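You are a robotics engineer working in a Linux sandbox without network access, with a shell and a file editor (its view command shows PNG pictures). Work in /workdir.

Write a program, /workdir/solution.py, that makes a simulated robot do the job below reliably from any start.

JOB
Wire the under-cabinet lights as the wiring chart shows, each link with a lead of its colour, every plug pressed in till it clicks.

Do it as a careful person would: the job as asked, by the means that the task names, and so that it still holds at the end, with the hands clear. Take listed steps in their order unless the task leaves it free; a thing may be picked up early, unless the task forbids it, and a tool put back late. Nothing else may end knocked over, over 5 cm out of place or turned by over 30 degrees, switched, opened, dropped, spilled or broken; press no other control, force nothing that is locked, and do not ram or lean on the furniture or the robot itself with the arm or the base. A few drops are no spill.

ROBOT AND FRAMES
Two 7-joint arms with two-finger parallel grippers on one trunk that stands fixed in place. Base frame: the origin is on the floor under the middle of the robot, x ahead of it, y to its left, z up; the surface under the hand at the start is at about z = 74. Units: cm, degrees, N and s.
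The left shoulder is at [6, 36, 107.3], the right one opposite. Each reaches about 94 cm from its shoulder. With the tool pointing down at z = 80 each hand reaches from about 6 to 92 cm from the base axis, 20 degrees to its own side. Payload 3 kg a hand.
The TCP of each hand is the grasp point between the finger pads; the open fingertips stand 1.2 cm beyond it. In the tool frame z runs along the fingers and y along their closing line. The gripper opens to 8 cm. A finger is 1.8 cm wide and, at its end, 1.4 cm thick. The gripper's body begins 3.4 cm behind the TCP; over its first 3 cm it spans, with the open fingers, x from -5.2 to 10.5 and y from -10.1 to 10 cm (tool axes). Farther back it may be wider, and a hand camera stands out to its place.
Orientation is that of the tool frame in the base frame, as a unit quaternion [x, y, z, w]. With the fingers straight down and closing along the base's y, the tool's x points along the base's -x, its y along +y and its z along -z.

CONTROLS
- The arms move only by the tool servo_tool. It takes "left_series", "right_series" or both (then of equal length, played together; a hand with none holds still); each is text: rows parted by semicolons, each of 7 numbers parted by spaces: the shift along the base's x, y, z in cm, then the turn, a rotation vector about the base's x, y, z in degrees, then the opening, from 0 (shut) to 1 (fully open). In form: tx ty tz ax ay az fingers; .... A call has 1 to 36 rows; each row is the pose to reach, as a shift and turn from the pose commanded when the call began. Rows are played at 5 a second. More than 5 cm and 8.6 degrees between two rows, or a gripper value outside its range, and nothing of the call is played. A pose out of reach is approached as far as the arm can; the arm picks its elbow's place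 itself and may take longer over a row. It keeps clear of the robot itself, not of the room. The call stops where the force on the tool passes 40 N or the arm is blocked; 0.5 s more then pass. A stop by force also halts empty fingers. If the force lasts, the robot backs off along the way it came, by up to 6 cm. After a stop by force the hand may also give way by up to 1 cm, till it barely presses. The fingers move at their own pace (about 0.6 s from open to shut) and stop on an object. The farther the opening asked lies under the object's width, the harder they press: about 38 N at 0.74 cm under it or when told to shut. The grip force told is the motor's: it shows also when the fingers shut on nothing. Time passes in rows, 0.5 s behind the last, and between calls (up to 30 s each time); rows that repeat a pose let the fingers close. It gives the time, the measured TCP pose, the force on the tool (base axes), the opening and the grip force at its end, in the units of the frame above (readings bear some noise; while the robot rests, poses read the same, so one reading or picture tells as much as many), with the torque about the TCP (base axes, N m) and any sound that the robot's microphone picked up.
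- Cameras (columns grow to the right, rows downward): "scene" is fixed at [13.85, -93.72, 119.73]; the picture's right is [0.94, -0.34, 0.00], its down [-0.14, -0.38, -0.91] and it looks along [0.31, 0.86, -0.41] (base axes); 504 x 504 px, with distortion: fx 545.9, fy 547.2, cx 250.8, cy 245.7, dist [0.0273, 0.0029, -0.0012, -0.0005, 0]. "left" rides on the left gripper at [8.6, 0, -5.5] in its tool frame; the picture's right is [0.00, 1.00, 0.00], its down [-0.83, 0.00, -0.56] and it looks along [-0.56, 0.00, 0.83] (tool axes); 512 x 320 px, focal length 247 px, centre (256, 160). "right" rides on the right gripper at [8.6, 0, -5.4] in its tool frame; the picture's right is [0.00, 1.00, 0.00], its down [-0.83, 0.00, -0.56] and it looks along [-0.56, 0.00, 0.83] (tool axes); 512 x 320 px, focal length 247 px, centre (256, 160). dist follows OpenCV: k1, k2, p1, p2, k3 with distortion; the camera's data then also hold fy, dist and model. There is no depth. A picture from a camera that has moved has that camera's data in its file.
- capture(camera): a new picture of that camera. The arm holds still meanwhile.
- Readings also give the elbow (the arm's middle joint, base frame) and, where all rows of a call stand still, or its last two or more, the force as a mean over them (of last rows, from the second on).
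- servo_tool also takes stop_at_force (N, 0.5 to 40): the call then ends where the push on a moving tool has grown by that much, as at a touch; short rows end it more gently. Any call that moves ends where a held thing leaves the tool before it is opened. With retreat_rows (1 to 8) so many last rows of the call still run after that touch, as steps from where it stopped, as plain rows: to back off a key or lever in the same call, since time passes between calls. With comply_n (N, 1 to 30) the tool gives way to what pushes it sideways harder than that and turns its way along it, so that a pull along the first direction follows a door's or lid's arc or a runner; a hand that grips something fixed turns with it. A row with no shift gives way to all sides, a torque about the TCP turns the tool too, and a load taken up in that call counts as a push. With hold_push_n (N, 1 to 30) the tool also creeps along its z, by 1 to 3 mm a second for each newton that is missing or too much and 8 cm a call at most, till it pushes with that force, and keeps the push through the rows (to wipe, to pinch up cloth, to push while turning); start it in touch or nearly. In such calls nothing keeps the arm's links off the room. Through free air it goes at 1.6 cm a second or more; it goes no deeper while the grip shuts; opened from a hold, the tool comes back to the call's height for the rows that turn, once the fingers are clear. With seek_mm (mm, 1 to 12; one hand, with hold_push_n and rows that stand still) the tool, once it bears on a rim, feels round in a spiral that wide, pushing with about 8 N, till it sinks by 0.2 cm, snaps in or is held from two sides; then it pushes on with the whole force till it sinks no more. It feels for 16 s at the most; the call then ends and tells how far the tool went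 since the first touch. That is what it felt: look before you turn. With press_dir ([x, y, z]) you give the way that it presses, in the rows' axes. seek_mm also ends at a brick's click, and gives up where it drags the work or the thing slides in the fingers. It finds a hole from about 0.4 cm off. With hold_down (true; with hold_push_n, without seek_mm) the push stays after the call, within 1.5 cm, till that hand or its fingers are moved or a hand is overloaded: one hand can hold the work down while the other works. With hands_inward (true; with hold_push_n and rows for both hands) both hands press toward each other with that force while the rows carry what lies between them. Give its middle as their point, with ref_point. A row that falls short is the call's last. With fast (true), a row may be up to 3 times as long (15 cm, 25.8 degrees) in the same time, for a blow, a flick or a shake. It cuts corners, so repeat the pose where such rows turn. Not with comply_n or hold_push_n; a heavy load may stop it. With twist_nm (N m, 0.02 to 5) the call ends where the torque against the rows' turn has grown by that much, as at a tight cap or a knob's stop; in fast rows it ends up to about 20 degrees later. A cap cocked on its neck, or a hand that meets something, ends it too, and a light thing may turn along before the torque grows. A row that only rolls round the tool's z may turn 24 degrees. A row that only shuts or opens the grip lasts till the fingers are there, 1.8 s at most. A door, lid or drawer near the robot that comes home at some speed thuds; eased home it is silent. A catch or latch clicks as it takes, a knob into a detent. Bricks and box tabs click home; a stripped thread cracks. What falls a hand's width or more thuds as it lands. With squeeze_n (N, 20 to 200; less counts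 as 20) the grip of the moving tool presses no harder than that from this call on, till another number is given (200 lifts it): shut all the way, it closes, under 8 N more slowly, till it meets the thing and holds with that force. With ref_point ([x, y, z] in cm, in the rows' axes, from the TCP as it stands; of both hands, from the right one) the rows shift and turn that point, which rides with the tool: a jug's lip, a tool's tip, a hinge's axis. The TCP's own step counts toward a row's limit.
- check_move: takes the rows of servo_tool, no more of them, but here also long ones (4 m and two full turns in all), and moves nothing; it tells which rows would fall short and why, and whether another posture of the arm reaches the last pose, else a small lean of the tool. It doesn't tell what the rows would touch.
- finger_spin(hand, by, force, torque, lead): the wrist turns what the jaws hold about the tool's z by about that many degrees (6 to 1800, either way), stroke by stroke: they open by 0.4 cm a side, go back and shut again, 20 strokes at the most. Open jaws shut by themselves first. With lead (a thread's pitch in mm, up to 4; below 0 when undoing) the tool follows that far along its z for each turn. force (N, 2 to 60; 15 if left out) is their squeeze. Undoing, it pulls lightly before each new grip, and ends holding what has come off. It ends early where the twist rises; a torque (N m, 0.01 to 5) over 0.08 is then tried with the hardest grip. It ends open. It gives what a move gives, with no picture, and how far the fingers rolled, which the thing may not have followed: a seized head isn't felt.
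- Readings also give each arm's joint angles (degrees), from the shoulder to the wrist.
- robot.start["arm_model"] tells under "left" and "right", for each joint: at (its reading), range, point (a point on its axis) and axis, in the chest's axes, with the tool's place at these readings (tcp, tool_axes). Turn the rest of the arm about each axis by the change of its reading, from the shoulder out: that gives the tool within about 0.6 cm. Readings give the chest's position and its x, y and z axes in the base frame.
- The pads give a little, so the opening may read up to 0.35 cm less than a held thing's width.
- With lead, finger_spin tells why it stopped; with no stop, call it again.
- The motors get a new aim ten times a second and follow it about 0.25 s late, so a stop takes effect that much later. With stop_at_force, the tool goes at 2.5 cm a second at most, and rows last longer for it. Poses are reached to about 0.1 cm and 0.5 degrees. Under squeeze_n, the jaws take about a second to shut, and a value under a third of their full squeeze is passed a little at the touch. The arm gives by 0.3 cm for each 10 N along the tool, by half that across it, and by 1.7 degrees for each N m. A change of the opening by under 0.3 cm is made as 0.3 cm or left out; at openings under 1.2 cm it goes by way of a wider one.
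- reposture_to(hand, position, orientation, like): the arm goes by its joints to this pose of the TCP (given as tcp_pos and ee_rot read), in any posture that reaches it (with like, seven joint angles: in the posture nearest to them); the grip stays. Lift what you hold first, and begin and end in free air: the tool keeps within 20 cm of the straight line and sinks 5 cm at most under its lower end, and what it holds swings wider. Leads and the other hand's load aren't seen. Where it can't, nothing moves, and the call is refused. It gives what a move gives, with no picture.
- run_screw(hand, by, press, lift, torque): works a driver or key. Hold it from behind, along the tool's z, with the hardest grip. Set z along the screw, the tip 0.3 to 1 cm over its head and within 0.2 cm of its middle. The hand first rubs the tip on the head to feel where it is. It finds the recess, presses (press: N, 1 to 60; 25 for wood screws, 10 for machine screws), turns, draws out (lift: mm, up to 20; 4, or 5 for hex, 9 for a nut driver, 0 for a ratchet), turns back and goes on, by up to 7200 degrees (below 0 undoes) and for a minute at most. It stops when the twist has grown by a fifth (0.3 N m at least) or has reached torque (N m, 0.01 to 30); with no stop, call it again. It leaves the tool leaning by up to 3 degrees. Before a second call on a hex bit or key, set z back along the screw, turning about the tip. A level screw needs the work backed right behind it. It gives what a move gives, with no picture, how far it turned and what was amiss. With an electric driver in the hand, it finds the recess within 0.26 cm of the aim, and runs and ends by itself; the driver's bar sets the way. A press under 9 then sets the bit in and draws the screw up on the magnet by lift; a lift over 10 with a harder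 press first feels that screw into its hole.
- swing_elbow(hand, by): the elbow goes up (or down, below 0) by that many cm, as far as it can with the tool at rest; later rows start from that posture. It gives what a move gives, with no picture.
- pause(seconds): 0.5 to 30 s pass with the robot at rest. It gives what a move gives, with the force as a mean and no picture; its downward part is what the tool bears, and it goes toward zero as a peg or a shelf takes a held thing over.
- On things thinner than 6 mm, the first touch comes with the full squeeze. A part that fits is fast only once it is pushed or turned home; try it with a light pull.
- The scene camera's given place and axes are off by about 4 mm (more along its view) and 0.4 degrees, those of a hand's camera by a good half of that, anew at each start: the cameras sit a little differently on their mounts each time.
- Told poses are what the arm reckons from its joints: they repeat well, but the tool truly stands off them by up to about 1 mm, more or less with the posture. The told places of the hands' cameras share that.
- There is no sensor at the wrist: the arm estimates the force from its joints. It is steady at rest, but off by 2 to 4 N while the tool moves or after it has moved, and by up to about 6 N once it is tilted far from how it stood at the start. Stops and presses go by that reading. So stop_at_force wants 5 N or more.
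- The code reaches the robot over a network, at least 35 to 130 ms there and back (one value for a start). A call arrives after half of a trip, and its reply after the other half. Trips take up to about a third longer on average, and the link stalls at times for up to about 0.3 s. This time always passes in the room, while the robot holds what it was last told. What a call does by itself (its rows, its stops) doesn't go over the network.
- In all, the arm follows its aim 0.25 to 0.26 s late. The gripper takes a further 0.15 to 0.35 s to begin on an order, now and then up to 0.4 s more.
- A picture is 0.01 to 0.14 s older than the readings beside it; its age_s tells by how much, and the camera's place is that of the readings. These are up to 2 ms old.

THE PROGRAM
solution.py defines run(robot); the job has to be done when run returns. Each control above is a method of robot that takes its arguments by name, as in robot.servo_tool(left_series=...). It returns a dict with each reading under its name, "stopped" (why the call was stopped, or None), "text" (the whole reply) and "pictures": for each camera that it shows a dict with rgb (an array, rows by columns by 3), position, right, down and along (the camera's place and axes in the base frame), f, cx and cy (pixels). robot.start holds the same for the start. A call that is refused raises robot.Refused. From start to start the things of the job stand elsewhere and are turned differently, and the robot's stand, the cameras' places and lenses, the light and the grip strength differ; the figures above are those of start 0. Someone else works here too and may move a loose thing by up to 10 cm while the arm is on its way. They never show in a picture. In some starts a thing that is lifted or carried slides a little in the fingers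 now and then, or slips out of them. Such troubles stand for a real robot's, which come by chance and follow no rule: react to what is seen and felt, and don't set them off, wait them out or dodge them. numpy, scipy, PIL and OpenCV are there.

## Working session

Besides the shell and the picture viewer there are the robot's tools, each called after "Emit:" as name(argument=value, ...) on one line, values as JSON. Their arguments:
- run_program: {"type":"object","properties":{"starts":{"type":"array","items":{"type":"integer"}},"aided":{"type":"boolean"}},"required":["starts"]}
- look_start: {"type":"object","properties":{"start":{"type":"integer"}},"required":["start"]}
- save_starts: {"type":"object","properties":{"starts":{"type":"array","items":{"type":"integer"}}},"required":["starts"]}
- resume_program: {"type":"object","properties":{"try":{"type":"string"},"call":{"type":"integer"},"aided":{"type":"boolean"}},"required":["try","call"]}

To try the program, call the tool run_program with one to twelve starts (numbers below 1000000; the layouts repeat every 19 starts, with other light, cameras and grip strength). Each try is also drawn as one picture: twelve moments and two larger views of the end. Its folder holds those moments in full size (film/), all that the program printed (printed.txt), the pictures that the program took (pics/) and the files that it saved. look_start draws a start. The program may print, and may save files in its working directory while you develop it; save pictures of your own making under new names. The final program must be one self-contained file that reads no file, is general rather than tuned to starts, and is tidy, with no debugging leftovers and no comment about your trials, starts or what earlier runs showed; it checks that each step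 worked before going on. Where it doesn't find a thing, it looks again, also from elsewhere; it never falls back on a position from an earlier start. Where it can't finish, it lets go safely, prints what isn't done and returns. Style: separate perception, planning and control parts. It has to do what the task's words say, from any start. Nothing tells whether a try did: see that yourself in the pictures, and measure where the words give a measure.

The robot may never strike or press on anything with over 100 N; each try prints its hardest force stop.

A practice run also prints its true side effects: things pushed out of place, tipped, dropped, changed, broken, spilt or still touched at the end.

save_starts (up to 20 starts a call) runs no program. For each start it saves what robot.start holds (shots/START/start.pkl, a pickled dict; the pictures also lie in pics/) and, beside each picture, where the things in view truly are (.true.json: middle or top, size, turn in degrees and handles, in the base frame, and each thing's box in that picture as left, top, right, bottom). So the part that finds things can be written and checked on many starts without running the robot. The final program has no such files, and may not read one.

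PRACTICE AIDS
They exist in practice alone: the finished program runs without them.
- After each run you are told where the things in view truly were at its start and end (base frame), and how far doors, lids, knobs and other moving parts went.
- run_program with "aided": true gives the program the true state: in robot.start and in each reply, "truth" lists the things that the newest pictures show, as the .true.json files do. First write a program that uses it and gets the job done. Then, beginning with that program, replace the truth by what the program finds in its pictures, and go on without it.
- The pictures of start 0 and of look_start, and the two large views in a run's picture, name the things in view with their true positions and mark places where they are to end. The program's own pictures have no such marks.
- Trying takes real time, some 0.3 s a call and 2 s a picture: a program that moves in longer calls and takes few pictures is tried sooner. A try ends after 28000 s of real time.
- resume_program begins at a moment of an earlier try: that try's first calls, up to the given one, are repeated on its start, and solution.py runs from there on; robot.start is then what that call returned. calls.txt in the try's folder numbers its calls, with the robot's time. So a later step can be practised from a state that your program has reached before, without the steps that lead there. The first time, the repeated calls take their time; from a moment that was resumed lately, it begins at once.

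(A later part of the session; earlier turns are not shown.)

```bash
cd /workdir && ls && ls dev dev/old | head -80 && wc -l dev/p*.py && cat dev/p4_job.py
```

```text
dev
pics
runs
shots
solution.py
start0
tmp
dev:
base0.py
build.py
hook.py
land.py
load.py
old
p0_model.py
p1_percept.py
p2_plan.py
p3_control.py
p4_job.py
rec.py
resume.py
st.py
tr.py
vu.py
vv.py

dev/old:
p0_model.py
p1_percept.py
p2_plan.py
p3_control.py
p4_job.py
v010
v011
v015
v021
  243 dev/p0_model.py
  409 dev/p1_percept.py
  410 dev/p2_plan.py
  116 dev/p3_control.py
  437 dev/p4_job.py
 1615 total

# ======================================================================================================
# The job
# ======================================================================================================

def note(*words):
    pass


class Wiring:
    """Finds the board and the leads, and plugs one lead after the other in."""

    STEPS, PATIENCE = 60, 12        # at most so many steps in all, and so many in vain for one plug

    def __init__(self, robot):
        self.rig = Rig(robot)
        self.planner = Planner(self.rig.arms)
        self.board = None
        self.loose = []             # plugs last seen lying on the table
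        self.survey_due = False     # whether they may have been moved since
        self.seated = {}            # socket -> plug
        self.failures = dict.fromkeys(COLOURS, 0)       # steps since a plug of each colour last went in
        self.parked = set()
        self.inspection_due = False

    # ------------------------------------------------------------------------------------ getting about

    def obstacles(self, without=(), cords=()):
        def kept(plug):
            return all(plug.gap(other) > 1.2 for other in without)

        pairs = [(self.seated[a], self.seated[b]) for _, a, b in LINKS if {a, b} <= set(self.seated)]
        loose = list(filter(kept, self.loose))
        return Obstacles(self.board, filter(kept, self.seated.values()), loose,
                         [cord_between(*pair) for pair in pairs + pair_up(loose)] + list(cords))

    def rise(self, hand):
        """Up to where the arm may swing freely; where the straight way is barred, toward the hand's own side."""
        for share in (0.0, 0.4, 0.8):
            pose = self.rig.pose(hand)
            pose[:2, 3] += share * ([48.0, 15.0 * SIDE[hand]] - pose[:2, 3])
            if pose[2, 3] < GATE_Z - 3:
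                self.rig.follow(hand, [at_height(pose, max(pose[2, 3], LOOSE_CARRY_Z)), gate_over(pose)])
            if self.rig.pose(hand)[2, 3] > LOOSE_CARRY_Z - 1:
                return
        raise Setback(f"the {hand} hand cannot rise")

    def park(self, hand):
        if hand not in self.parked:
            self.rise(hand)
            place = make_pose([32.0, 62.0 * SIDE[hand], GATE_Z + 6], turn("z", 45 * SIDE[hand]) @ DOWN)
            self.rig.reposture(hand, place, [-45.0, -25.0, 0.0, 140.0, 0.0, 60.0, 0.0])
            self.parked.add(hand)

    def enter(self, entry, path, obstacles):
        """Bring a hand to its gate, with the other one out of the way. Tells whether it can follow a path from there."""
        rig, hand = self.rig, entry.hand
        self.park(HANDS[1 - HANDS.index(hand)])
        self.rise(hand)
        self.parked.discard(hand)
        try:
            rig.reposture(hand, entry.gate, entry.joints, halvings=1)
        except Setback:
            return False
        rig.opening[hand] = FULL_WIDTH
        return self.planner.can_follow(hand, rig.joints(hand), [entry.gate, *path], obstacles) and rig.in_reach(hand, path)

    def look(self, poses, hands=HANDS):
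        """Pictures from those of the viewpoints that are in reach."""
        obstacles, views = self.obstacles(), []
        for entry in self.planner.tours(sorted(hands, key=self.parked.__contains__), poses, obstacles):
            if self.enter(entry, poses, obstacles):
                for pose in poses:
                    self.rig.go(entry.hand, [pose])
                    views.append(self.rig.view(entry.hand))
                return views
        half = len(poses) // 2
        return self.look(poses[:half], hands) + self.look(poses[half:], hands) if half else []

    # ------------------------------------------------------------------------------------ finding things

    def locate_board(self):
        """Find the board, fit it to its sockets with both hands' cameras, and note the leads before it."""
        overviews = []
        for attempt, y in enumerate((0.0, -20.0, 20.0, -8.0, 8.0)):
            self.park("left")
            self.rise("right")
            self.parked.discard("right")
            self.rig.reposture("right", make_pose([42.0, y, GATE_Z], turn("y", -10) @ DOWN), [35, 10, 0, 125, 0, 60, 35])
            overviews.append(self.rig.view("right"))
            self.board = find_board(overviews)
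            if self.board:
                self.planner.variety = 0.5 * attempt
                views = [view for hand in HANDS[::-1] for view in
                         self.look(self.socket_viewpoints(SIDE[hand]) + self.table_viewpoints(SIDE[hand]), [hand])]
                self.board = refine_board(self.board, views, self.rig.mounts)
            if self.board:
                return self.note_loose(views)
        raise Setback("the board and its sockets are not to be seen")

    def socket_viewpoints(self, side):
        middle, end = (4.0, 15.0) if side > 0 else (-14.0, -27.0)
        at, nearer = self.board.point, self.planner.chance(1)[0]
        return [viewpoint(at((7, middle, 4)), -35 * side, 60 + 5 * nearer, 22 - nearer),
                viewpoint(at((8, middle + 4 * side, 4)), 0, 80, 23 - nearer),
                viewpoint(at((7, end, 4)), 35 * side, 62 + 5 * nearer, 21 - nearer)]

    def table_viewpoints(self, side):
        shift = self.planner.chance(2) * [3, -4]
        return [viewpoint(self.board.point((-14 + shift[0], (y + shift[1]) * side, 0)), 0, elevation, 34)
                for y, elevation in ((33, 82), (11, 70))]

    def board_viewpoints(self, side):
        return [viewpoint(self.board.point((5, y * side, 5)), azimuth * side, elevation, 27)
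                for y, azimuth, elevation in ((27, 25, 42), (20, -25, 50), (3, 20, 38))]

    def note_loose(self, views, around=None):
        """Note the plugs that lie on the worktop, or on the part of it around a place."""
        low, high = to_outer(self.board.pose, standing_box(WORKTOP))
        if around is not None:
            low, high = np.maximum(low, around - 11), np.minimum(high, around + 11)
        if (high - low)[:2].min() > 2:
            found = [plug for colour in COLOURS for plug in find_plugs(views, self.board, colour, low, high, True)]
            self.loose = distinct([plug for plug in found if plug.score > 0.68]
                                  + [plug for plug in self.loose if box_distance(plug.centre, low, high) > 0])
        note("loose", [(p.colour, p.centre[:2].round(1).tolist(), round(float(p.score), 2)) for p in self.loose])

    def survey(self):
        views = [view for side in (-1, 1) for view in self.look(self.table_viewpoints(side))]
        self.note_loose(views)
        self.survey_due = False
        return views

    def free_plugs(self, views, colour, low, high):
        """The plugs of a colour within a box, in any pose, that are not in a socket."""
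        def free(plug):
            return all(np.linalg.norm((plug.centre - other.centre) / [1.3, 1.3, 4.0]) > 1 for other in self.seated.values())

        low = np.r_[low[:2], self.board.place[2] + 0.4]
        plugs = [plug for plug in find_plugs(views, self.board, colour, low, high, False) if plug.score > 0.62 and free(plug)]
        plugs = distinct([refine_plug(views, self.board, plug, False) for plug in plugs[:8]])
        note("free", [(to_inner(self.board.pose, [p.centre])[0].round(1).tolist(), p.axis.round(2).tolist(), round(p.roll), round(p.score, 2)) for p in plugs if p.score > 0.5])
        return [plug for plug in plugs if plug.score > 0.68 and free(plug)]

    def look_around(self, colour, target, lift):
        """The free plugs of a colour around a place, and the pictures that show them."""
        bearing, views = self.planner.variety * self.planner.random.uniform(-10, 10), []
        for angles in (((-50, 52), (0, 45), (50, 52), (0, 80)), ((-75, 68), (0, 92), (75, 68), (0, 110))):
            if len(views) < 3:
                views += self.look([viewpoint(target, azimuth + bearing, elevation, 18 + elevation / 10 + lift)
                                    for azimuth, elevation in angles])
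        if len(views) < 2:
            return [], views
        self.note_loose(views, target)
        return self.free_plugs(views, colour, target - [14, 16, 0], target + [14, 16, 8]), views

    def leads_unplugged(self, colour):
        return sum(link[0] == colour and not self.taken(link) for link in LINKS)

    def resting_leads(self, colour):
        """The loose leads of a colour, each with the number of others that lie on it."""
        leads = pair_up(self.loose)
        return [(lead, sum(covers(other, lead) for other in leads)) for lead in leads if lead[0].colour == colour]

    def find_tethered(self, colour, socket):
        """The free plug of the lead whose other plug sits in this socket, or None, and pictures that show it."""
        seated, alone = self.seated[socket], not self.leads_unplugged(colour)
        for offset, lift in (((-6.0, 0.0, -2.5), 0.0), ((2.0, 0.0, 0.0), 4.0)):
            plugs, views = self.look_around(colour, self.board.point(np.add(SOCKETS[socket], offset)), lift)
            paired = sum((lead for lead in pair_up(plugs) if oddness(*lead) < 3), ())
            plugs = [plug for plug in plugs if alone and plug.gap(seated) < CORD_LENGTH or points_from(plug, seated)
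                     and (plug.axis[2] < -0.2 or self.failures[colour] > 1 and plug not in paired)]
            if plugs:
                return max(plugs, key=lambda plug: plug.score - 0.3 * plug.axis[2]), views
        return None, []

    def find_stray(self, colour, views, known):
        """Up to two plugs of a lead that does not lie as leads at rest do, and pictures that show them."""
        def stray(plugs):
            return [plug for plug in plugs if all(plug.gap(other) > 1.2 for other in known)]

        views = views + [view for side in (-1, 1) for view in self.look(self.board_viewpoints(side))]
        low, high = to_outer(self.board.pose, [(WORKTOP[0], WORKTOP[2], 0), (CHART_FOOT + 3, WORKTOP[3], 10)])
        lying = [plug for plug in self.loose if plug.colour == colour]
        for guess in distinct(stray(self.free_plugs(views, colour, low, high) + lying))[:4]:
            plugs, views = self.look_around(colour, guess.centre, 4.0 * (guess.centre[0] > self.board.place[0]))
            if stray(plugs):
                return sorted(stray(plugs), key=guess.gap)[:2], views
        return [], []

    def find_loose(self, colour, socket):
        """Plugs of an unplugged lead, each facing the way its cord bends, and pictures of them. A stray comes first."""
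        random = self.planner.random.random
        views = self.survey() if self.survey_due or not self.resting_leads(colour) else []
        leads = self.resting_leads(colour)
        doubted = views and self.planner.variety * random() > 0.8
        if not leads or doubted or views and len(leads) < self.leads_unplugged(colour) and random() < 0.7:
            plugs, views = self.find_stray(colour, views, [] if doubted else [plug for lead, _ in leads for plug in lead])
            cords = [trace_cord(views, self.board, plug) for plug in plugs]
            if plugs:
                return [plug.facing(cord[15] - cord[4]) for plug, cord in zip(plugs, cords)], views
        if not leads:
            raise Setback(f"no loose {colour} lead is to be seen")
        costs = [np.linalg.norm((lead[0].centre + lead[1].centre) / 2 - self.board.socket(socket)) / 30 + 2 * covered
                 for lead, covered in leads]
        (one, other), _ = leads[np.argmin(costs + 2 * self.planner.chance(len(leads)))]
        return [one.facing(other.centre - one.centre), other.facing(one.centre - other.centre)], []

    def inspect(self):
        """Look at the sockets, and forget the plugs that are not in them."""
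        views = [view for side in (-1, 1) for view in self.look(self.board_viewpoints(side))]
        self.inspection_due = False
        self.seated = {socket: plug for socket, plug in self.seated.items() if not is_missing(views, self.board, plug)}
        note("inspect", len(views), list(self.seated))

    # ------------------------------------------------------------------------------------ handling a plug

    def approach(self, transfers):
        """Bring a hand over its plug, in the best way that the arm can follow. Gives that way, or None."""
        obstacles = self.obstacles()
        for transfer in cheapest_first(transfers)[:8]:
            if self.enter(transfer.entry, [transfer.hover, transfer.frame @ transfer.grip, *transfer.carry], obstacles):
                note("transfer", transfer.entry.hand, round(transfer.entry.cost, 2), "slant", round(np.degrees(np.arctan2(-transfer.grip[0, 2], transfer.grip[2, 2]))), "offset", transfer.grip[0, 3], "droll", round(float(np.degrees(np.arccos(np.clip(transfer.frame[:3, 1] @ transfer.plug.frame()[:3, 1], -1, 1))))), "grasp z", transfer.hover[:3, 2].round(2), "end z", transfer.carry[-1][:3, 2].round(2), len(transfers), "goal y", transfer.goal.frame()[:3, 1].round(2))
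                self.rig.go(transfer.entry.hand, [transfer.hover])
                return transfer
        return None

    def aim(self, transfer, views):
        """The plug's frame after a last look from the hand that is to take it."""
        plug, newest = transfer.plug, self.rig.view(transfer.entry.hand)
        seen = refine_plug(views + [newest], self.board, plug, plug.lying)
        score, seen_from = plug_scores([newest], self.board, seen.colour, seen.centre, seen.axis)
        note("hover", seen.centre - plug.centre, seen.axis - plug.axis, round(seen.score, 2), round(float(score), 2), round(float(seen_from), 2))
        note_truth(seen)
        if score < 0.45 and (seen_from > 0.6 or not views):
            raise Setback("the plug is no longer where it was")
        closing = unit(transfer.frame[:3, 1] - seen.axis * (transfer.frame[:3, 1] @ seen.axis))
        return make_pose(seen.at(0), np.c_[np.cross(closing, seen.axis), closing, seen.axis])

    def grasp(self, hand, frame, grip):
        """Shut the fingers on what lies in this frame."""
        rig, tool = self.rig, frame @ grip
        rig.opening[hand] = APPROACH_WIDTH
        rig.go(hand, [backed_off(frame, tool, distance) for distance in (6.0, 3.0)], step=2.0)
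        rig.follow(hand, [tool], step=0.5, stop_at_force=8)
        if pose_gap(rig.pose(hand), tool)[0] > 0.6:
            raise Setback("something is in the fingers' way")
        rig.set_fingers(hand, 0.0)

    def check_hold(self, hand):
        if not self.rig.holds_plug(hand):
            raise Setback("the fingers hold no plug")

    def find_socket(self, hand, over, inward):
        """Feel for the socket under the held plug, and push the plug into it."""
        rig, width, snaps = self.rig, self.rig.width(hand), self.rig.sounds.count("snap")
        for offset in (0.0, -0.7, 0.7):
            if offset:
                rig.go(hand, [at_height(rig.pose(hand), over[2, 3]), shifted(over, offset * inward)], step=1.0)
            sank = rig.seek(hand)
            note("seek", offset, (rig.pose(hand)[:3, 3] - over[:3, 3]).round(2), "turned", pose_gap(rig.pose(hand), over)[1].round(1), "w", rig.width(hand), sank, rig.sounds.count("snap") > snaps)
            if rig.sounds.count("snap") > snaps:
                return
            if abs(rig.width(hand) - width) > 0.2:
                raise Setback("the plug has slipped in the fingers")
            if sank:
                return
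        raise Setback("the plug does not find its socket")

    def press_home(self, hand, grip):
        """Press the held plug in till it clicks. One that stops short stands in its socket, and is gripped anew."""
        rig, over, snaps = self.rig, self.rig.pose(hand), self.rig.sounds.count("snap")
        inward = -np.sign(grip[0, 3]) * (over @ np.linalg.inv(grip))[:3, 0]
        self.find_socket(hand, over, inward)
        for deeper in (0.15, 0.35, 0.0):
            if rig.sounds.count("snap") == snaps:
                anew = shifted(over, deeper * inward - (OVER_SOCKET + 0.25) * UP)
                rig.set_fingers(hand, RELEASE_WIDTH)
                rig.go(hand, [anew], step=0.4, angle=2.0)
                rig.set_fingers(hand, 0.0)
                self.check_hold(hand)
                rig.follow(hand, [shifted(anew, -3.4 * UP)], step=0.12, stop_at_force=34)
                note("regrip", deeper, (rig.pose(hand)[:3, 3] - over[:3, 3]).round(2), rig.readings[hand + "_wrist_torque"], rig.sounds.count("snap") > snaps)
        if rig.sounds.count("snap") == snaps:
            raise Setback("the plug does not go home")

    def put_back(self, hand, way):
        """Carry a held plug back along the way that it came."""
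        way = subdivide([way[0], *way], 1.0, 6.0)
        distance, angle = pose_gap(self.rig.pose(hand), np.array(way))
        back = way[np.argmin(distance + angle / 10)::-1]
        if len(back) < 3 or not self.rig.follow(hand, back[:-2], step=2.5):
            self.rig.follow(hand, back[-2:], step=0.5, stop_at_force=8)

    def let_go(self, hand, grip):
        rig = self.rig
        rig.set_fingers(hand, max(RELEASE_WIDTH, rig.width(hand) + 0.6))
        pose = rig.pose(hand)
        frame = pose @ np.linalg.inv(grip)
        rig.follow(hand, [backed_off(frame, pose, 2.0), backed_off(frame, pose, 6.0)], step=1.5, stop_at_force=12)
        self.rise(hand)

    def plug_in(self, transfer, frame, socket):
        """Take the plug in this frame to a socket and press it in. If that fails, it is put back. The hand ends clear."""
        rig, hand, way = self.rig, transfer.entry.hand, []
        try:
            self.grasp(hand, frame, transfer.grip)
            self.check_hold(hand)
            way = [rig.pose(hand), shifted(rig.pose(hand), 2.0 * UP), *transfer.carry[1:]]
            rig.go(hand, way[1:2], step=0.4)
            self.check_hold(hand)
            self.loose = [plug for plug in self.loose if plug.gap(transfer.plug) > 1.2]
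            self.seated.pop(socket, None)
            rig.go(hand, way[2:], step=2.5)
            self.check_hold(hand)
            dev_view(self.rig, hand)
            self.press_home(hand, transfer.grip)
            self.seated[socket] = transfer.goal
        except Setback:
            if way and rig.holds_plug(hand):
                self.put_back(hand, way)
            raise
        finally:
            self.let_go(hand, transfer.grip)

    # ------------------------------------------------------------------------------------ mending a bad lie

    def lay_out(self, plug):
        """Lift a loose lead by its cord and draw it out in free room before the board."""
        self.survey_due = True
        _, views = self.look_around(plug.colour, plug.at(RELIEF_END + 4) * [1, 1, 0] + plug.centre[2] * UP, 3.0)
        cord = trace_cord(views, self.board, plug)
        note("LAY OUT", to_inner(self.board.pose, cord[::4]).round(1).tolist())
        own = [other for other in self.loose if other.colour == plug.colour and other.gap(plug) < 8]
        obstacles = self.obstacles(own)
        transfer = self.approach(self.planner.lay_downs(plug, cord, obstacles))
        if not transfer:
            raise Setback("no way is found to take the lead")
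        hand = transfer.entry.hand
        try:
            self.grasp(hand, shifted(transfer.frame, -0.4 * UP), transfer.grip)
            self.rig.go(hand, transfer.carry, step=2.0)
        finally:
            self.let_go(hand, transfer.grip)

    def reseat(self, socket, free):
        """Pull a lead's only seated plug, lift the lead and plug it in again, so that its free plug lands anew."""
        seated, self.inspection_due = self.seated[socket], True
        if free:
            seated = seated.facing(unit((free.centre - seated.centre) * [1, 1, 0]) + 0.5 * seated.frame()[:3, 1])
        free = free or Plug(seated.colour, seated.centre + 7 * seated.frame()[:3, 1] - 4 * UP, seated.axis)
        note("RESEAT", seated.frame()[:3, 1].round(2))
        transfer = self.approach(self.planner.transfers(
            seated, socket, self.obstacles([seated, free], [tether(seated, free)[4:]]), self.obstacles([seated, free]), False))
        if not transfer:
            raise Setback("no way is found to take the lead")
        self.plug_in(transfer, transfer.frame, socket)
        self.loose = [plug for plug in self.loose if plug.gap(free) > 1.2]

    # ------------------------------------------------------------------------------------ the links

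    def taken(self, link):
        return [socket for socket in link[1:] if socket in self.seated]

    def open_links(self):
        return [link for link in LINKS if len(self.taken(link)) < 2]

    def begin_link(self, colour, socket):
        """Bring a plug of an unplugged lead into a socket, or else lay that lead out where this can be done."""
        plugs, views = self.find_loose(colour, socket)
        transfer = self.failures[colour] % 4 != 3 and self.approach(
            [transfer for plug in plugs for transfer in
             self.planner.transfers(plug, socket, self.obstacles([plug]), self.obstacles(plugs), False)])
        if transfer:
            self.plug_in(transfer, self.aim(transfer, views), socket)
            self.loose = [plug for plug in self.loose if all(plug.gap(taken) > 1.2 for taken in plugs)]
        else:
            self.lay_out(plugs[0])

    def finish_link(self, colour, taken, empty):
        """Bring the free plug of a half-done link into its socket, or else let it land where this can be done."""
        plug, views = self.find_tethered(colour, taken)
        plug and note_truth(plug)
        transfer = plug and self.failures[colour] % 4 != 3 and self.approach(self.planner.transfers(
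            plug, empty, self.obstacles([plug], [tether(self.seated[taken], plug)]), self.obstacles([plug]), True))
        if transfer:
            self.plug_in(transfer, self.aim(transfer, views), empty)
        else:
            self.reseat(taken, plug)

    def next_link(self):
        """The link to work on. A half-done one comes first, so that the plugs of like leads are not mixed up."""
        def urgency(link):
            covered = min((covered for _, covered in self.resting_leads(link[0])), default=1)
            return 2 * self.failures[link[0]] // self.PATIENCE, not self.taken(link), covered

        return min((link for link in self.open_links() if self.failures[link[0]] < self.PATIENCE), key=urgency, default=None)

    def advance(self, link):
        """Do the next step of a link. Each failure varies the next plan more."""
        colour, taken, before, pops = link[0], self.taken(link), len(self.seated), self.rig.sounds.count("pop")
        self.planner.variety = min(0.4 * self.failures[colour], 2.0)
        note("=====", link, self.failures[colour])
        try:
            if taken:
                self.finish_link(colour, taken[0], link[2] if taken[0] == link[1] else link[1])
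            else:
                self.begin_link(colour, link[1])
        except Setback as setback:
            self.survey_due = True
            note("SETBACK", setback)
            dev_scene(self.rig)
        self.inspection_due |= self.rig.sounds.count("pop") > pops
        self.failures[colour] = 0 if len(self.seated) > before else self.failures[colour] + 1

    def work(self):
        try:
            self.locate_board()
            for _ in range(self.STEPS):
                if self.inspection_due or not self.next_link():
                    self.inspect()
                if not self.next_link():
                    break
                self.advance(self.next_link())
        except Setback as setback:
            print(setback)
        for hand in HANDS:
            try:
                self.park(hand)
            except Setback as setback:
                print(setback)
        for colour, first, second in self.open_links():
            print(f"Not done: the {colour} link between {first} and {second}.")


def run(robot):
    Wiring(robot).work()
```

```bash
cd /workdir && cat dev/p0_model.py dev/p3_control.py
```

```text
"""Wire the under-cabinet lights: six leads, each plugged into the two sockets that the chart names.

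Parts: the model of the things, perception, planning, control, and the job that ties them together.
Lengths are in cm, angles in degrees, and poses are 4 x 4 matrices in the base frame.
"""
import itertools
import re
from dataclasses import dataclass

import cv2
import numpy as np
from scipy import ndimage
from scipy.optimize import least_squares
from scipy.spatial.transform import Rotation

# ======================================================================================================
# Model: the chart, the board, a lead and the hand
# ======================================================================================================

HANDS = ("left", "right")
SIDE = {"left": 1.0, "right": -1.0}
TABLE_Z = 74.0
UP = np.array([0.0, 0.0, 1.0])

# The chart's links. The first socket of each is in the front row; the crowded hub is served first.
LINKS = (
    ("white", "hub 2", "range IN"),
    ("white", "hub 1", "sink IN"),
    ("white", "hub 3", "nook IN"),
    ("red", "dimmer OUT", "hub IN"),
    ("black", "driver OUT", "dimmer IN"),
    ("blue", "corner IN", "range OUT"),
)
COLOURS = ("white", "red", "black", "blue")

# Board frame: origin on the table under the middle of the front edge, x to the back, y to the left.
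SOCKETS = {
    "driver OUT": (3.85, 27.44, 4.8),
    "dimmer IN": (3.85, 20.28, 4.4),
    "dimmer OUT": (3.85, 13.68, 4.4),
    "hub IN": (3.85, 5.85, 4.4),
    "hub 1": (3.85, 1.65, 4.4),
    "hub 2": (3.85, -2.52, 4.4),
    "hub 3": (3.85, -6.70, 4.4),
    "nook IN": (3.85, -15.18, 3.8),
    "corner IN": (3.85, -29.12, 3.8),
    "sink IN": (11.85, 6.96, 3.8),
    "range IN": (11.85, -6.94, 3.8),
    "range OUT": (11.85, -32.88, 3.8),
}
PLAIN_SOCKETS = ("dimmer IN", "dimmer OUT", "nook IN", "corner IN", "sink IN", "range IN", "range OUT")

# Boxes (x from, x to, y from, y to, top) with their shade.
PLATE = (0.0, 16.6, -40.0, 40.0, 1.6)
DEVICES = (
    ((1.05, 5.75, 25.5, 29.9, 4.8), "dark"),
    ((1.05, 5.75, 29.9, 37.2, 4.8), "mixed"),
    ((1.05, 5.55, 12.05, 21.8, 4.4), "light"),
    ((1.05, 5.55, -8.8, 8.0, 4.4), "dark"),
    ((1.6, 5.1, -16.6, -13.8, 3.8), "light"),
    ((0.7, 6.3, -22.5, -16.9, 3.8), "light"),
    ((1.6, 5.1, -30.5, -27.8, 3.8), "light"),
    ((0.7, 6.3, -36.4, -30.8, 3.8), "light"),
    ((9.5, 13.1, 5.2, 34.7, 3.8), "light"),
    ((9.5, 13.1, -34.7, -5.2, 3.8), "light"),
    ((15.1, 16.7, -40.0, 40.0, 4.5), "dark"),
)
WORKTOP = (-29.0, -0.5, -54.0, 54.0, 1.5)      # the room before the board in which loose plugs lie
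KNOB = (2.7, 5.1, 15.7, 18.2, 4.9)
NEIGHBOUR = (-28.0, 30.0, -120.0, -54.0, 9.0)   # the next workplace on the bench, with its parts
CHART_FOOT, CHART_LEAN, CHART_TOP, CHART_HALF_WIDTH = 17.5, 31.0, 27.5, 32.0

# A plug, measured back from its tip, and its cord.
PIN_END, BODY_END, RELIEF_END = 1.0, 3.6, 4.8
BODY_MIDDLE = (PIN_END + BODY_END) / 2
BODY_HALF, CORD_RADIUS, CORD_LENGTH, PLUG_SPACING = 0.65, 0.23, 25.0, 4.5

# Boxes of the hand in the tool frame (lower corner, upper corner).
HAND_BOXES = (
    ((-2.5, -10.1, -5.5), (2.5, 10.1, -3.4)),
    ((-3.2, -10.1, -12.6), (3.2, 10.1, -5.5)),
    ((-5.25, -1.7, -8.2), (-2.0, 1.7, -4.6)),
    ((7.6, -1.2, -7.4), (10.5, 1.2, -4.9)),
    ((3.2, -0.5, -10.0), (8.4, 0.5, -7.2)),
)


def finger_boxes(width):
    """Boxes of both fingers in the tool frame at this opening."""
    half = width / 2
    one = (((-0.9, half, -1.0), (0.9, half + 1.45, 1.2)), ((-1.05, half + 0.3, -3.4), (1.05, half + 2.6, -1.0)))
    other = tuple(((a[0], -b[1], a[2]), (b[0], -a[1], b[2])) for a, b in one)
    return one + other


# ======================================================================================================
# Geometry
# ======================================================================================================

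def unit(v):
    v = np.asarray(v, float)
    return v / np.maximum(np.linalg.norm(v, axis=-1, keepdims=True), 1e-9)


def turn(axis, degrees):
    """Rotation matrices about an axis, given as a letter or as vectors."""
    axis = np.eye(3)["xyz".index(axis)] if isinstance(axis, str) else unit(axis)
    vectors = axis * np.radians(np.asarray(degrees, float))[..., None]
    return Rotation.from_rotvec(vectors.reshape(-1, 3)).as_matrix().reshape(vectors.shape + (3,))


def rotation_vector(matrices):
    """Rotation vectors, in degrees."""
    vectors = Rotation.from_matrix(matrices.reshape(-1, 3, 3)).as_rotvec(degrees=True)
    return vectors.reshape(matrices.shape[:-1])


def transposed(matrices):
    return np.swapaxes(matrices, -1, -2)


def make_pose(position, rotation):
    position, rotation = np.asarray(position, float), np.asarray(rotation, float)
    pose = np.zeros(np.broadcast_shapes(position.shape[:-1], rotation.shape[:-2]) + (4, 4))
    pose[..., :3, :3], pose[..., :3, 3], pose[..., 3, 3] = rotation, position, 1.0
    return pose


def shifted(pose, by):
    return make_pose(pose[..., :3, 3] + by, pose[..., :3, :3])


def to_outer(pose, points):
    """Points given in the frame of a pose, in the frame that the pose is given in."""
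    return np.asarray(points, float) @ transposed(pose[..., :3, :3]) + pose[..., None, :3, 3]


def to_inner(pose, points):
    return (np.asarray(points, float) - pose[..., None, :3, 3]) @ pose[..., :3, :3]


def pose_gap(a, b):
    """Distance and angle between poses."""
    cosine = ((a[..., :3, :3] * b[..., :3, :3]).sum((-1, -2)) - 1) / 2
    return np.linalg.norm(a[..., :3, 3] - b[..., :3, 3], axis=-1), np.degrees(np.arccos(np.clip(cosine, -1, 1)))


def blend(a, b, share):
    """The pose at a share of the straight way from a to b."""
    vector = rotation_vector(b[..., :3, :3] @ transposed(a[..., :3, :3]))
    rotation = turn(vector, np.linalg.norm(vector, axis=-1) * share) @ a[..., :3, :3]
    return make_pose(a[..., :3, 3] * (1 - share) + b[..., :3, 3] * share, rotation)


def subdivide(poses, step, angle):
    """Poses along a path (first axis), without its start, at most a step and an angle apart."""
    fine = []
    for a, b in zip(poses[:-1], poses[1:]):
        distance, rotation = pose_gap(a, b)
        count = int(max(1, np.ceil(max(np.max(distance) / step, np.max(rotation) / angle))))
        fine += [blend(a, b, (k + 1) / count) for k in range(count)]
    return fine


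def box_corners(low, high):
    return np.array(list(itertools.product(*zip(low, high))), float)


def box_distance(points, low, high):
    """Signed distance of points from a box."""
    gap = np.maximum(np.asarray(low, points.dtype) - points, points - np.asarray(high, points.dtype))
    return np.sqrt((np.maximum(gap, 0) ** 2).sum(-1)) + np.minimum(gap.max(-1), 0)


def standing_box(box):
    """Lower and upper corner of a box that stands on the table."""
    return (box[0], box[2], 0.0), (box[1], box[3], box[4])


def across(axis):
    """Two directions square to an axis; the second is level."""
    level = unit(np.cross(UP, axis) + [0.0, 1e-6, 0.0])
    return np.cross(level, axis), level


DOWN = np.diag([-1.0, 1.0, -1.0])


@dataclass(eq=False)
class Plug:
    """A plug: the middle of its body, the direction to its tip, and how far it is rolled from level."""
    colour: str
    centre: np.ndarray
    axis: np.ndarray
    roll: float = 0.0
    score: float = 1.0

    def frame(self, roll=0.0):
        """The frame at the tip: z along the plug, y square to a face, or rolled on by an angle."""
        return make_pose(self.at(0), np.c_[np.array(across(self.axis)).T, self.axis] @ turn("z", self.roll + roll))

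    def with_pose(self, centre, axis, roll):
        """This plug moved a little, and rolled on by an angle."""
        face, (steep, level) = self.frame(roll)[:3, 1], across(axis)
        return Plug(self.colour, centre, axis, np.degrees(np.arctan2(-face @ steep, face @ level)), self.score)

    def rolled(self, angle):
        return Plug(self.colour, self.centre, self.axis, self.roll + angle, self.score)

    def facing(self, direction, step=90.0):
        """This plug, rolled by whole steps so that its frame's y looks most nearly in a direction."""
        x, y, _ = direction @ self.frame()[:3, :3]
        return self.rolled(step * np.round(np.degrees(np.arctan2(-x, y)) / step))

    def gap(self, other):
        return np.linalg.norm(self.centre - other.centre)

    def at(self, back):
        """Points on the axis, measured back from the tip."""
        return self.centre + np.multiply.outer(BODY_MIDDLE - np.asarray(back, float), self.axis)

    @property
    def lying(self):
        return abs(self.axis[2]) < 0.14 and self.centre[2] < TABLE_Z + BODY_HALF + 0.35


class Board:
    """The board with the devices, at a pose."""

    def __init__(self, x, y, z, yaw):
        self.place = np.array([x, y, z, yaw], float)
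        self.pose = make_pose([x, y, z], turn("z", yaw))

    def point(self, local):
        return to_outer(self.pose, [local])[0]

    def socket(self, name):
        return self.point(SOCKETS[name])

    def seated_plug(self, colour, name):
        return Plug(colour, self.socket(name) + (BODY_MIDDLE - PIN_END) * UP, -UP)



# ======================================================================================================
# Control
# ======================================================================================================

class Setback(Exception):
    """A step did not work out."""


class Refusal(Setback):
    """The robot refused a call; nothing moved."""


class Rig:
    """The robot's controls, in terms of poses, with its newest readings."""

    def __init__(self, robot):
        self.robot, self.readings = robot, dict(robot.start)
        self.mounts = {hand: np.zeros(6) for hand in HANDS}
        self.opening = {hand: FULL_WIDTH for hand in HANDS}
        self.sounds = []
        chest = make_pose(self.readings["chest position"], np.array(self.readings["chest axes"]).T)
        self.arms = {hand: Arm(robot.start["arm_model"][hand], chest, SIDE[hand]) for hand in HANDS}

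    def call(self, control, **arguments):
        try:
            reply = getattr(self.robot, control)(**arguments)
        except self.robot.Refused as refusal:
            raise Refusal(f"{control} was refused: {refusal}") from None
        self.readings.update(reply)
        self.sounds += [sound for line in reply["text"].splitlines() if line.startswith("heard")
                        for sound in re.findall("snap|pop", line)]
        return reply

    def pose(self, hand):
        return make_pose(self.readings[hand + "_tcp_pos"],
                         Rotation.from_quat(self.readings[hand + "_ee_rot"]).as_matrix())

    def joints(self, hand):
        return self.readings[hand + "_joint angles"]

    def width(self, hand):
        return self.readings[hand + "_gripper_width"]

    def holds_plug(self, hand):
        return self.opening[hand] == 0 and 1.0 < self.width(hand) < 1.9

    def view(self, hand):
        picture = self.call("capture", camera=hand)["pictures"][hand]
        return View(picture, hand, self.pose(hand), self.width(hand), self.mounts[hand])

    def series(self, hand, poses):
        """The rows that lead the hand through poses, as an argument of servo_tool."""
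        start, poses = self.pose(hand), np.array(poses)
        rows = np.c_[poses[:, :3, 3] - start[:3, 3], rotation_vector(poses[:, :3, :3] @ start[:3, :3].T),
                     np.full(len(poses), self.opening[hand] / FULL_WIDTH)]
        return {hand + "_series": ";".join(" ".join(f"{value:.3f}" for value in row) for row in rows)}

    def in_reach(self, hand, poses):
        """Whether the arm can follow a path from where it stands."""
        poses = subdivide([self.pose(hand), *poses], 40.0, 50.0)
        return "every row is in reach" in self.call("check_move", **self.series(hand, poses))["text"]

    def follow(self, hand, poses, step=4.0, angle=7.5, **options):
        """Move through poses. Gives why the move was stopped, or None."""
        rows = subdivide([self.pose(hand), *poses], step, angle)
        while rows:
            turned = pose_gap(self.pose(hand), np.array(rows[:36]))[1]
            count = max(1, int(np.argmax(np.r_[turned, 180] > 150)))
            part, rows = subdivide([self.pose(hand), rows[0]], 4.8, 8.3) + rows[1:count], rows[count:]
            part, rows = part[:36], part[36:] + rows
            stopped = self.call("servo_tool", **self.series(hand, part), **options)["stopped"]
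            if stopped:
                return stopped
        return None

    def go(self, hand, poses, **options):
        """Move through poses, which must succeed. A move that begins under load ends short, and is then completed."""
        for rest, within in ((poses, 0.25), (poses[-1:], 0.6)):
            stopped = self.follow(hand, rest, **options)
            distance, angle = pose_gap(self.pose(hand), poses[-1])
            if not stopped and distance < within and angle < 3.0:
                return
            if stopped or distance > 3.0:
                break
        raise Setback(f"the {hand} hand did not arrive: {stopped or 'it fell short'}")

    def stay(self, hand, rows, **options):
        return self.call("servo_tool", **self.series(hand, [self.pose(hand)] * rows), **options)["stopped"]

    def seek(self, hand):
        """Feel downward for a hole and press into it. Tells whether the tool sank in."""
        felt = self.stay(hand, 3, hold_push_n=25, seek_mm=6, press_dir=[0, 0, -1]) or ""
        went = re.search(r"first touch: \[[^]]*, (\S+)\]", self.readings["text"])
        return "sank" in felt or bool(went) and float(went[1]) < -0.25

    def set_fingers(self, hand, width):
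        self.opening[hand] = width
        self.stay(hand, 4)

    def reposture(self, hand, pose, joints, halvings=2):
        """Go by the joints from one high pose to another; a way that is refused is tried in halves."""
        try:
            self.call("reposture_to", hand=hand, position=pose[:3, 3].tolist(),
                      orientation=Rotation.from_matrix(pose[:3, :3]).as_quat().tolist(), like=list(map(float, joints)))
        except Refusal:
            if not halvings:
                raise
            middle = (np.array(self.joints(hand)) + joints) / 2
            rotation = self.arms[hand].forward(middle[None])[0][0, :3, :3]
            via = gate_over(make_pose((self.pose(hand)[:3, 3] + pose[:3, 3]) / 2 + 4 * UP, rotation))
            self.reposture(hand, via, middle, halvings - 1)
            self.reposture(hand, pose, joints, halvings - 1)
        if pose_gap(self.pose(hand), pose)[0] > 1.5:
            raise Setback(f"the {hand} arm did not reach its new posture")
```

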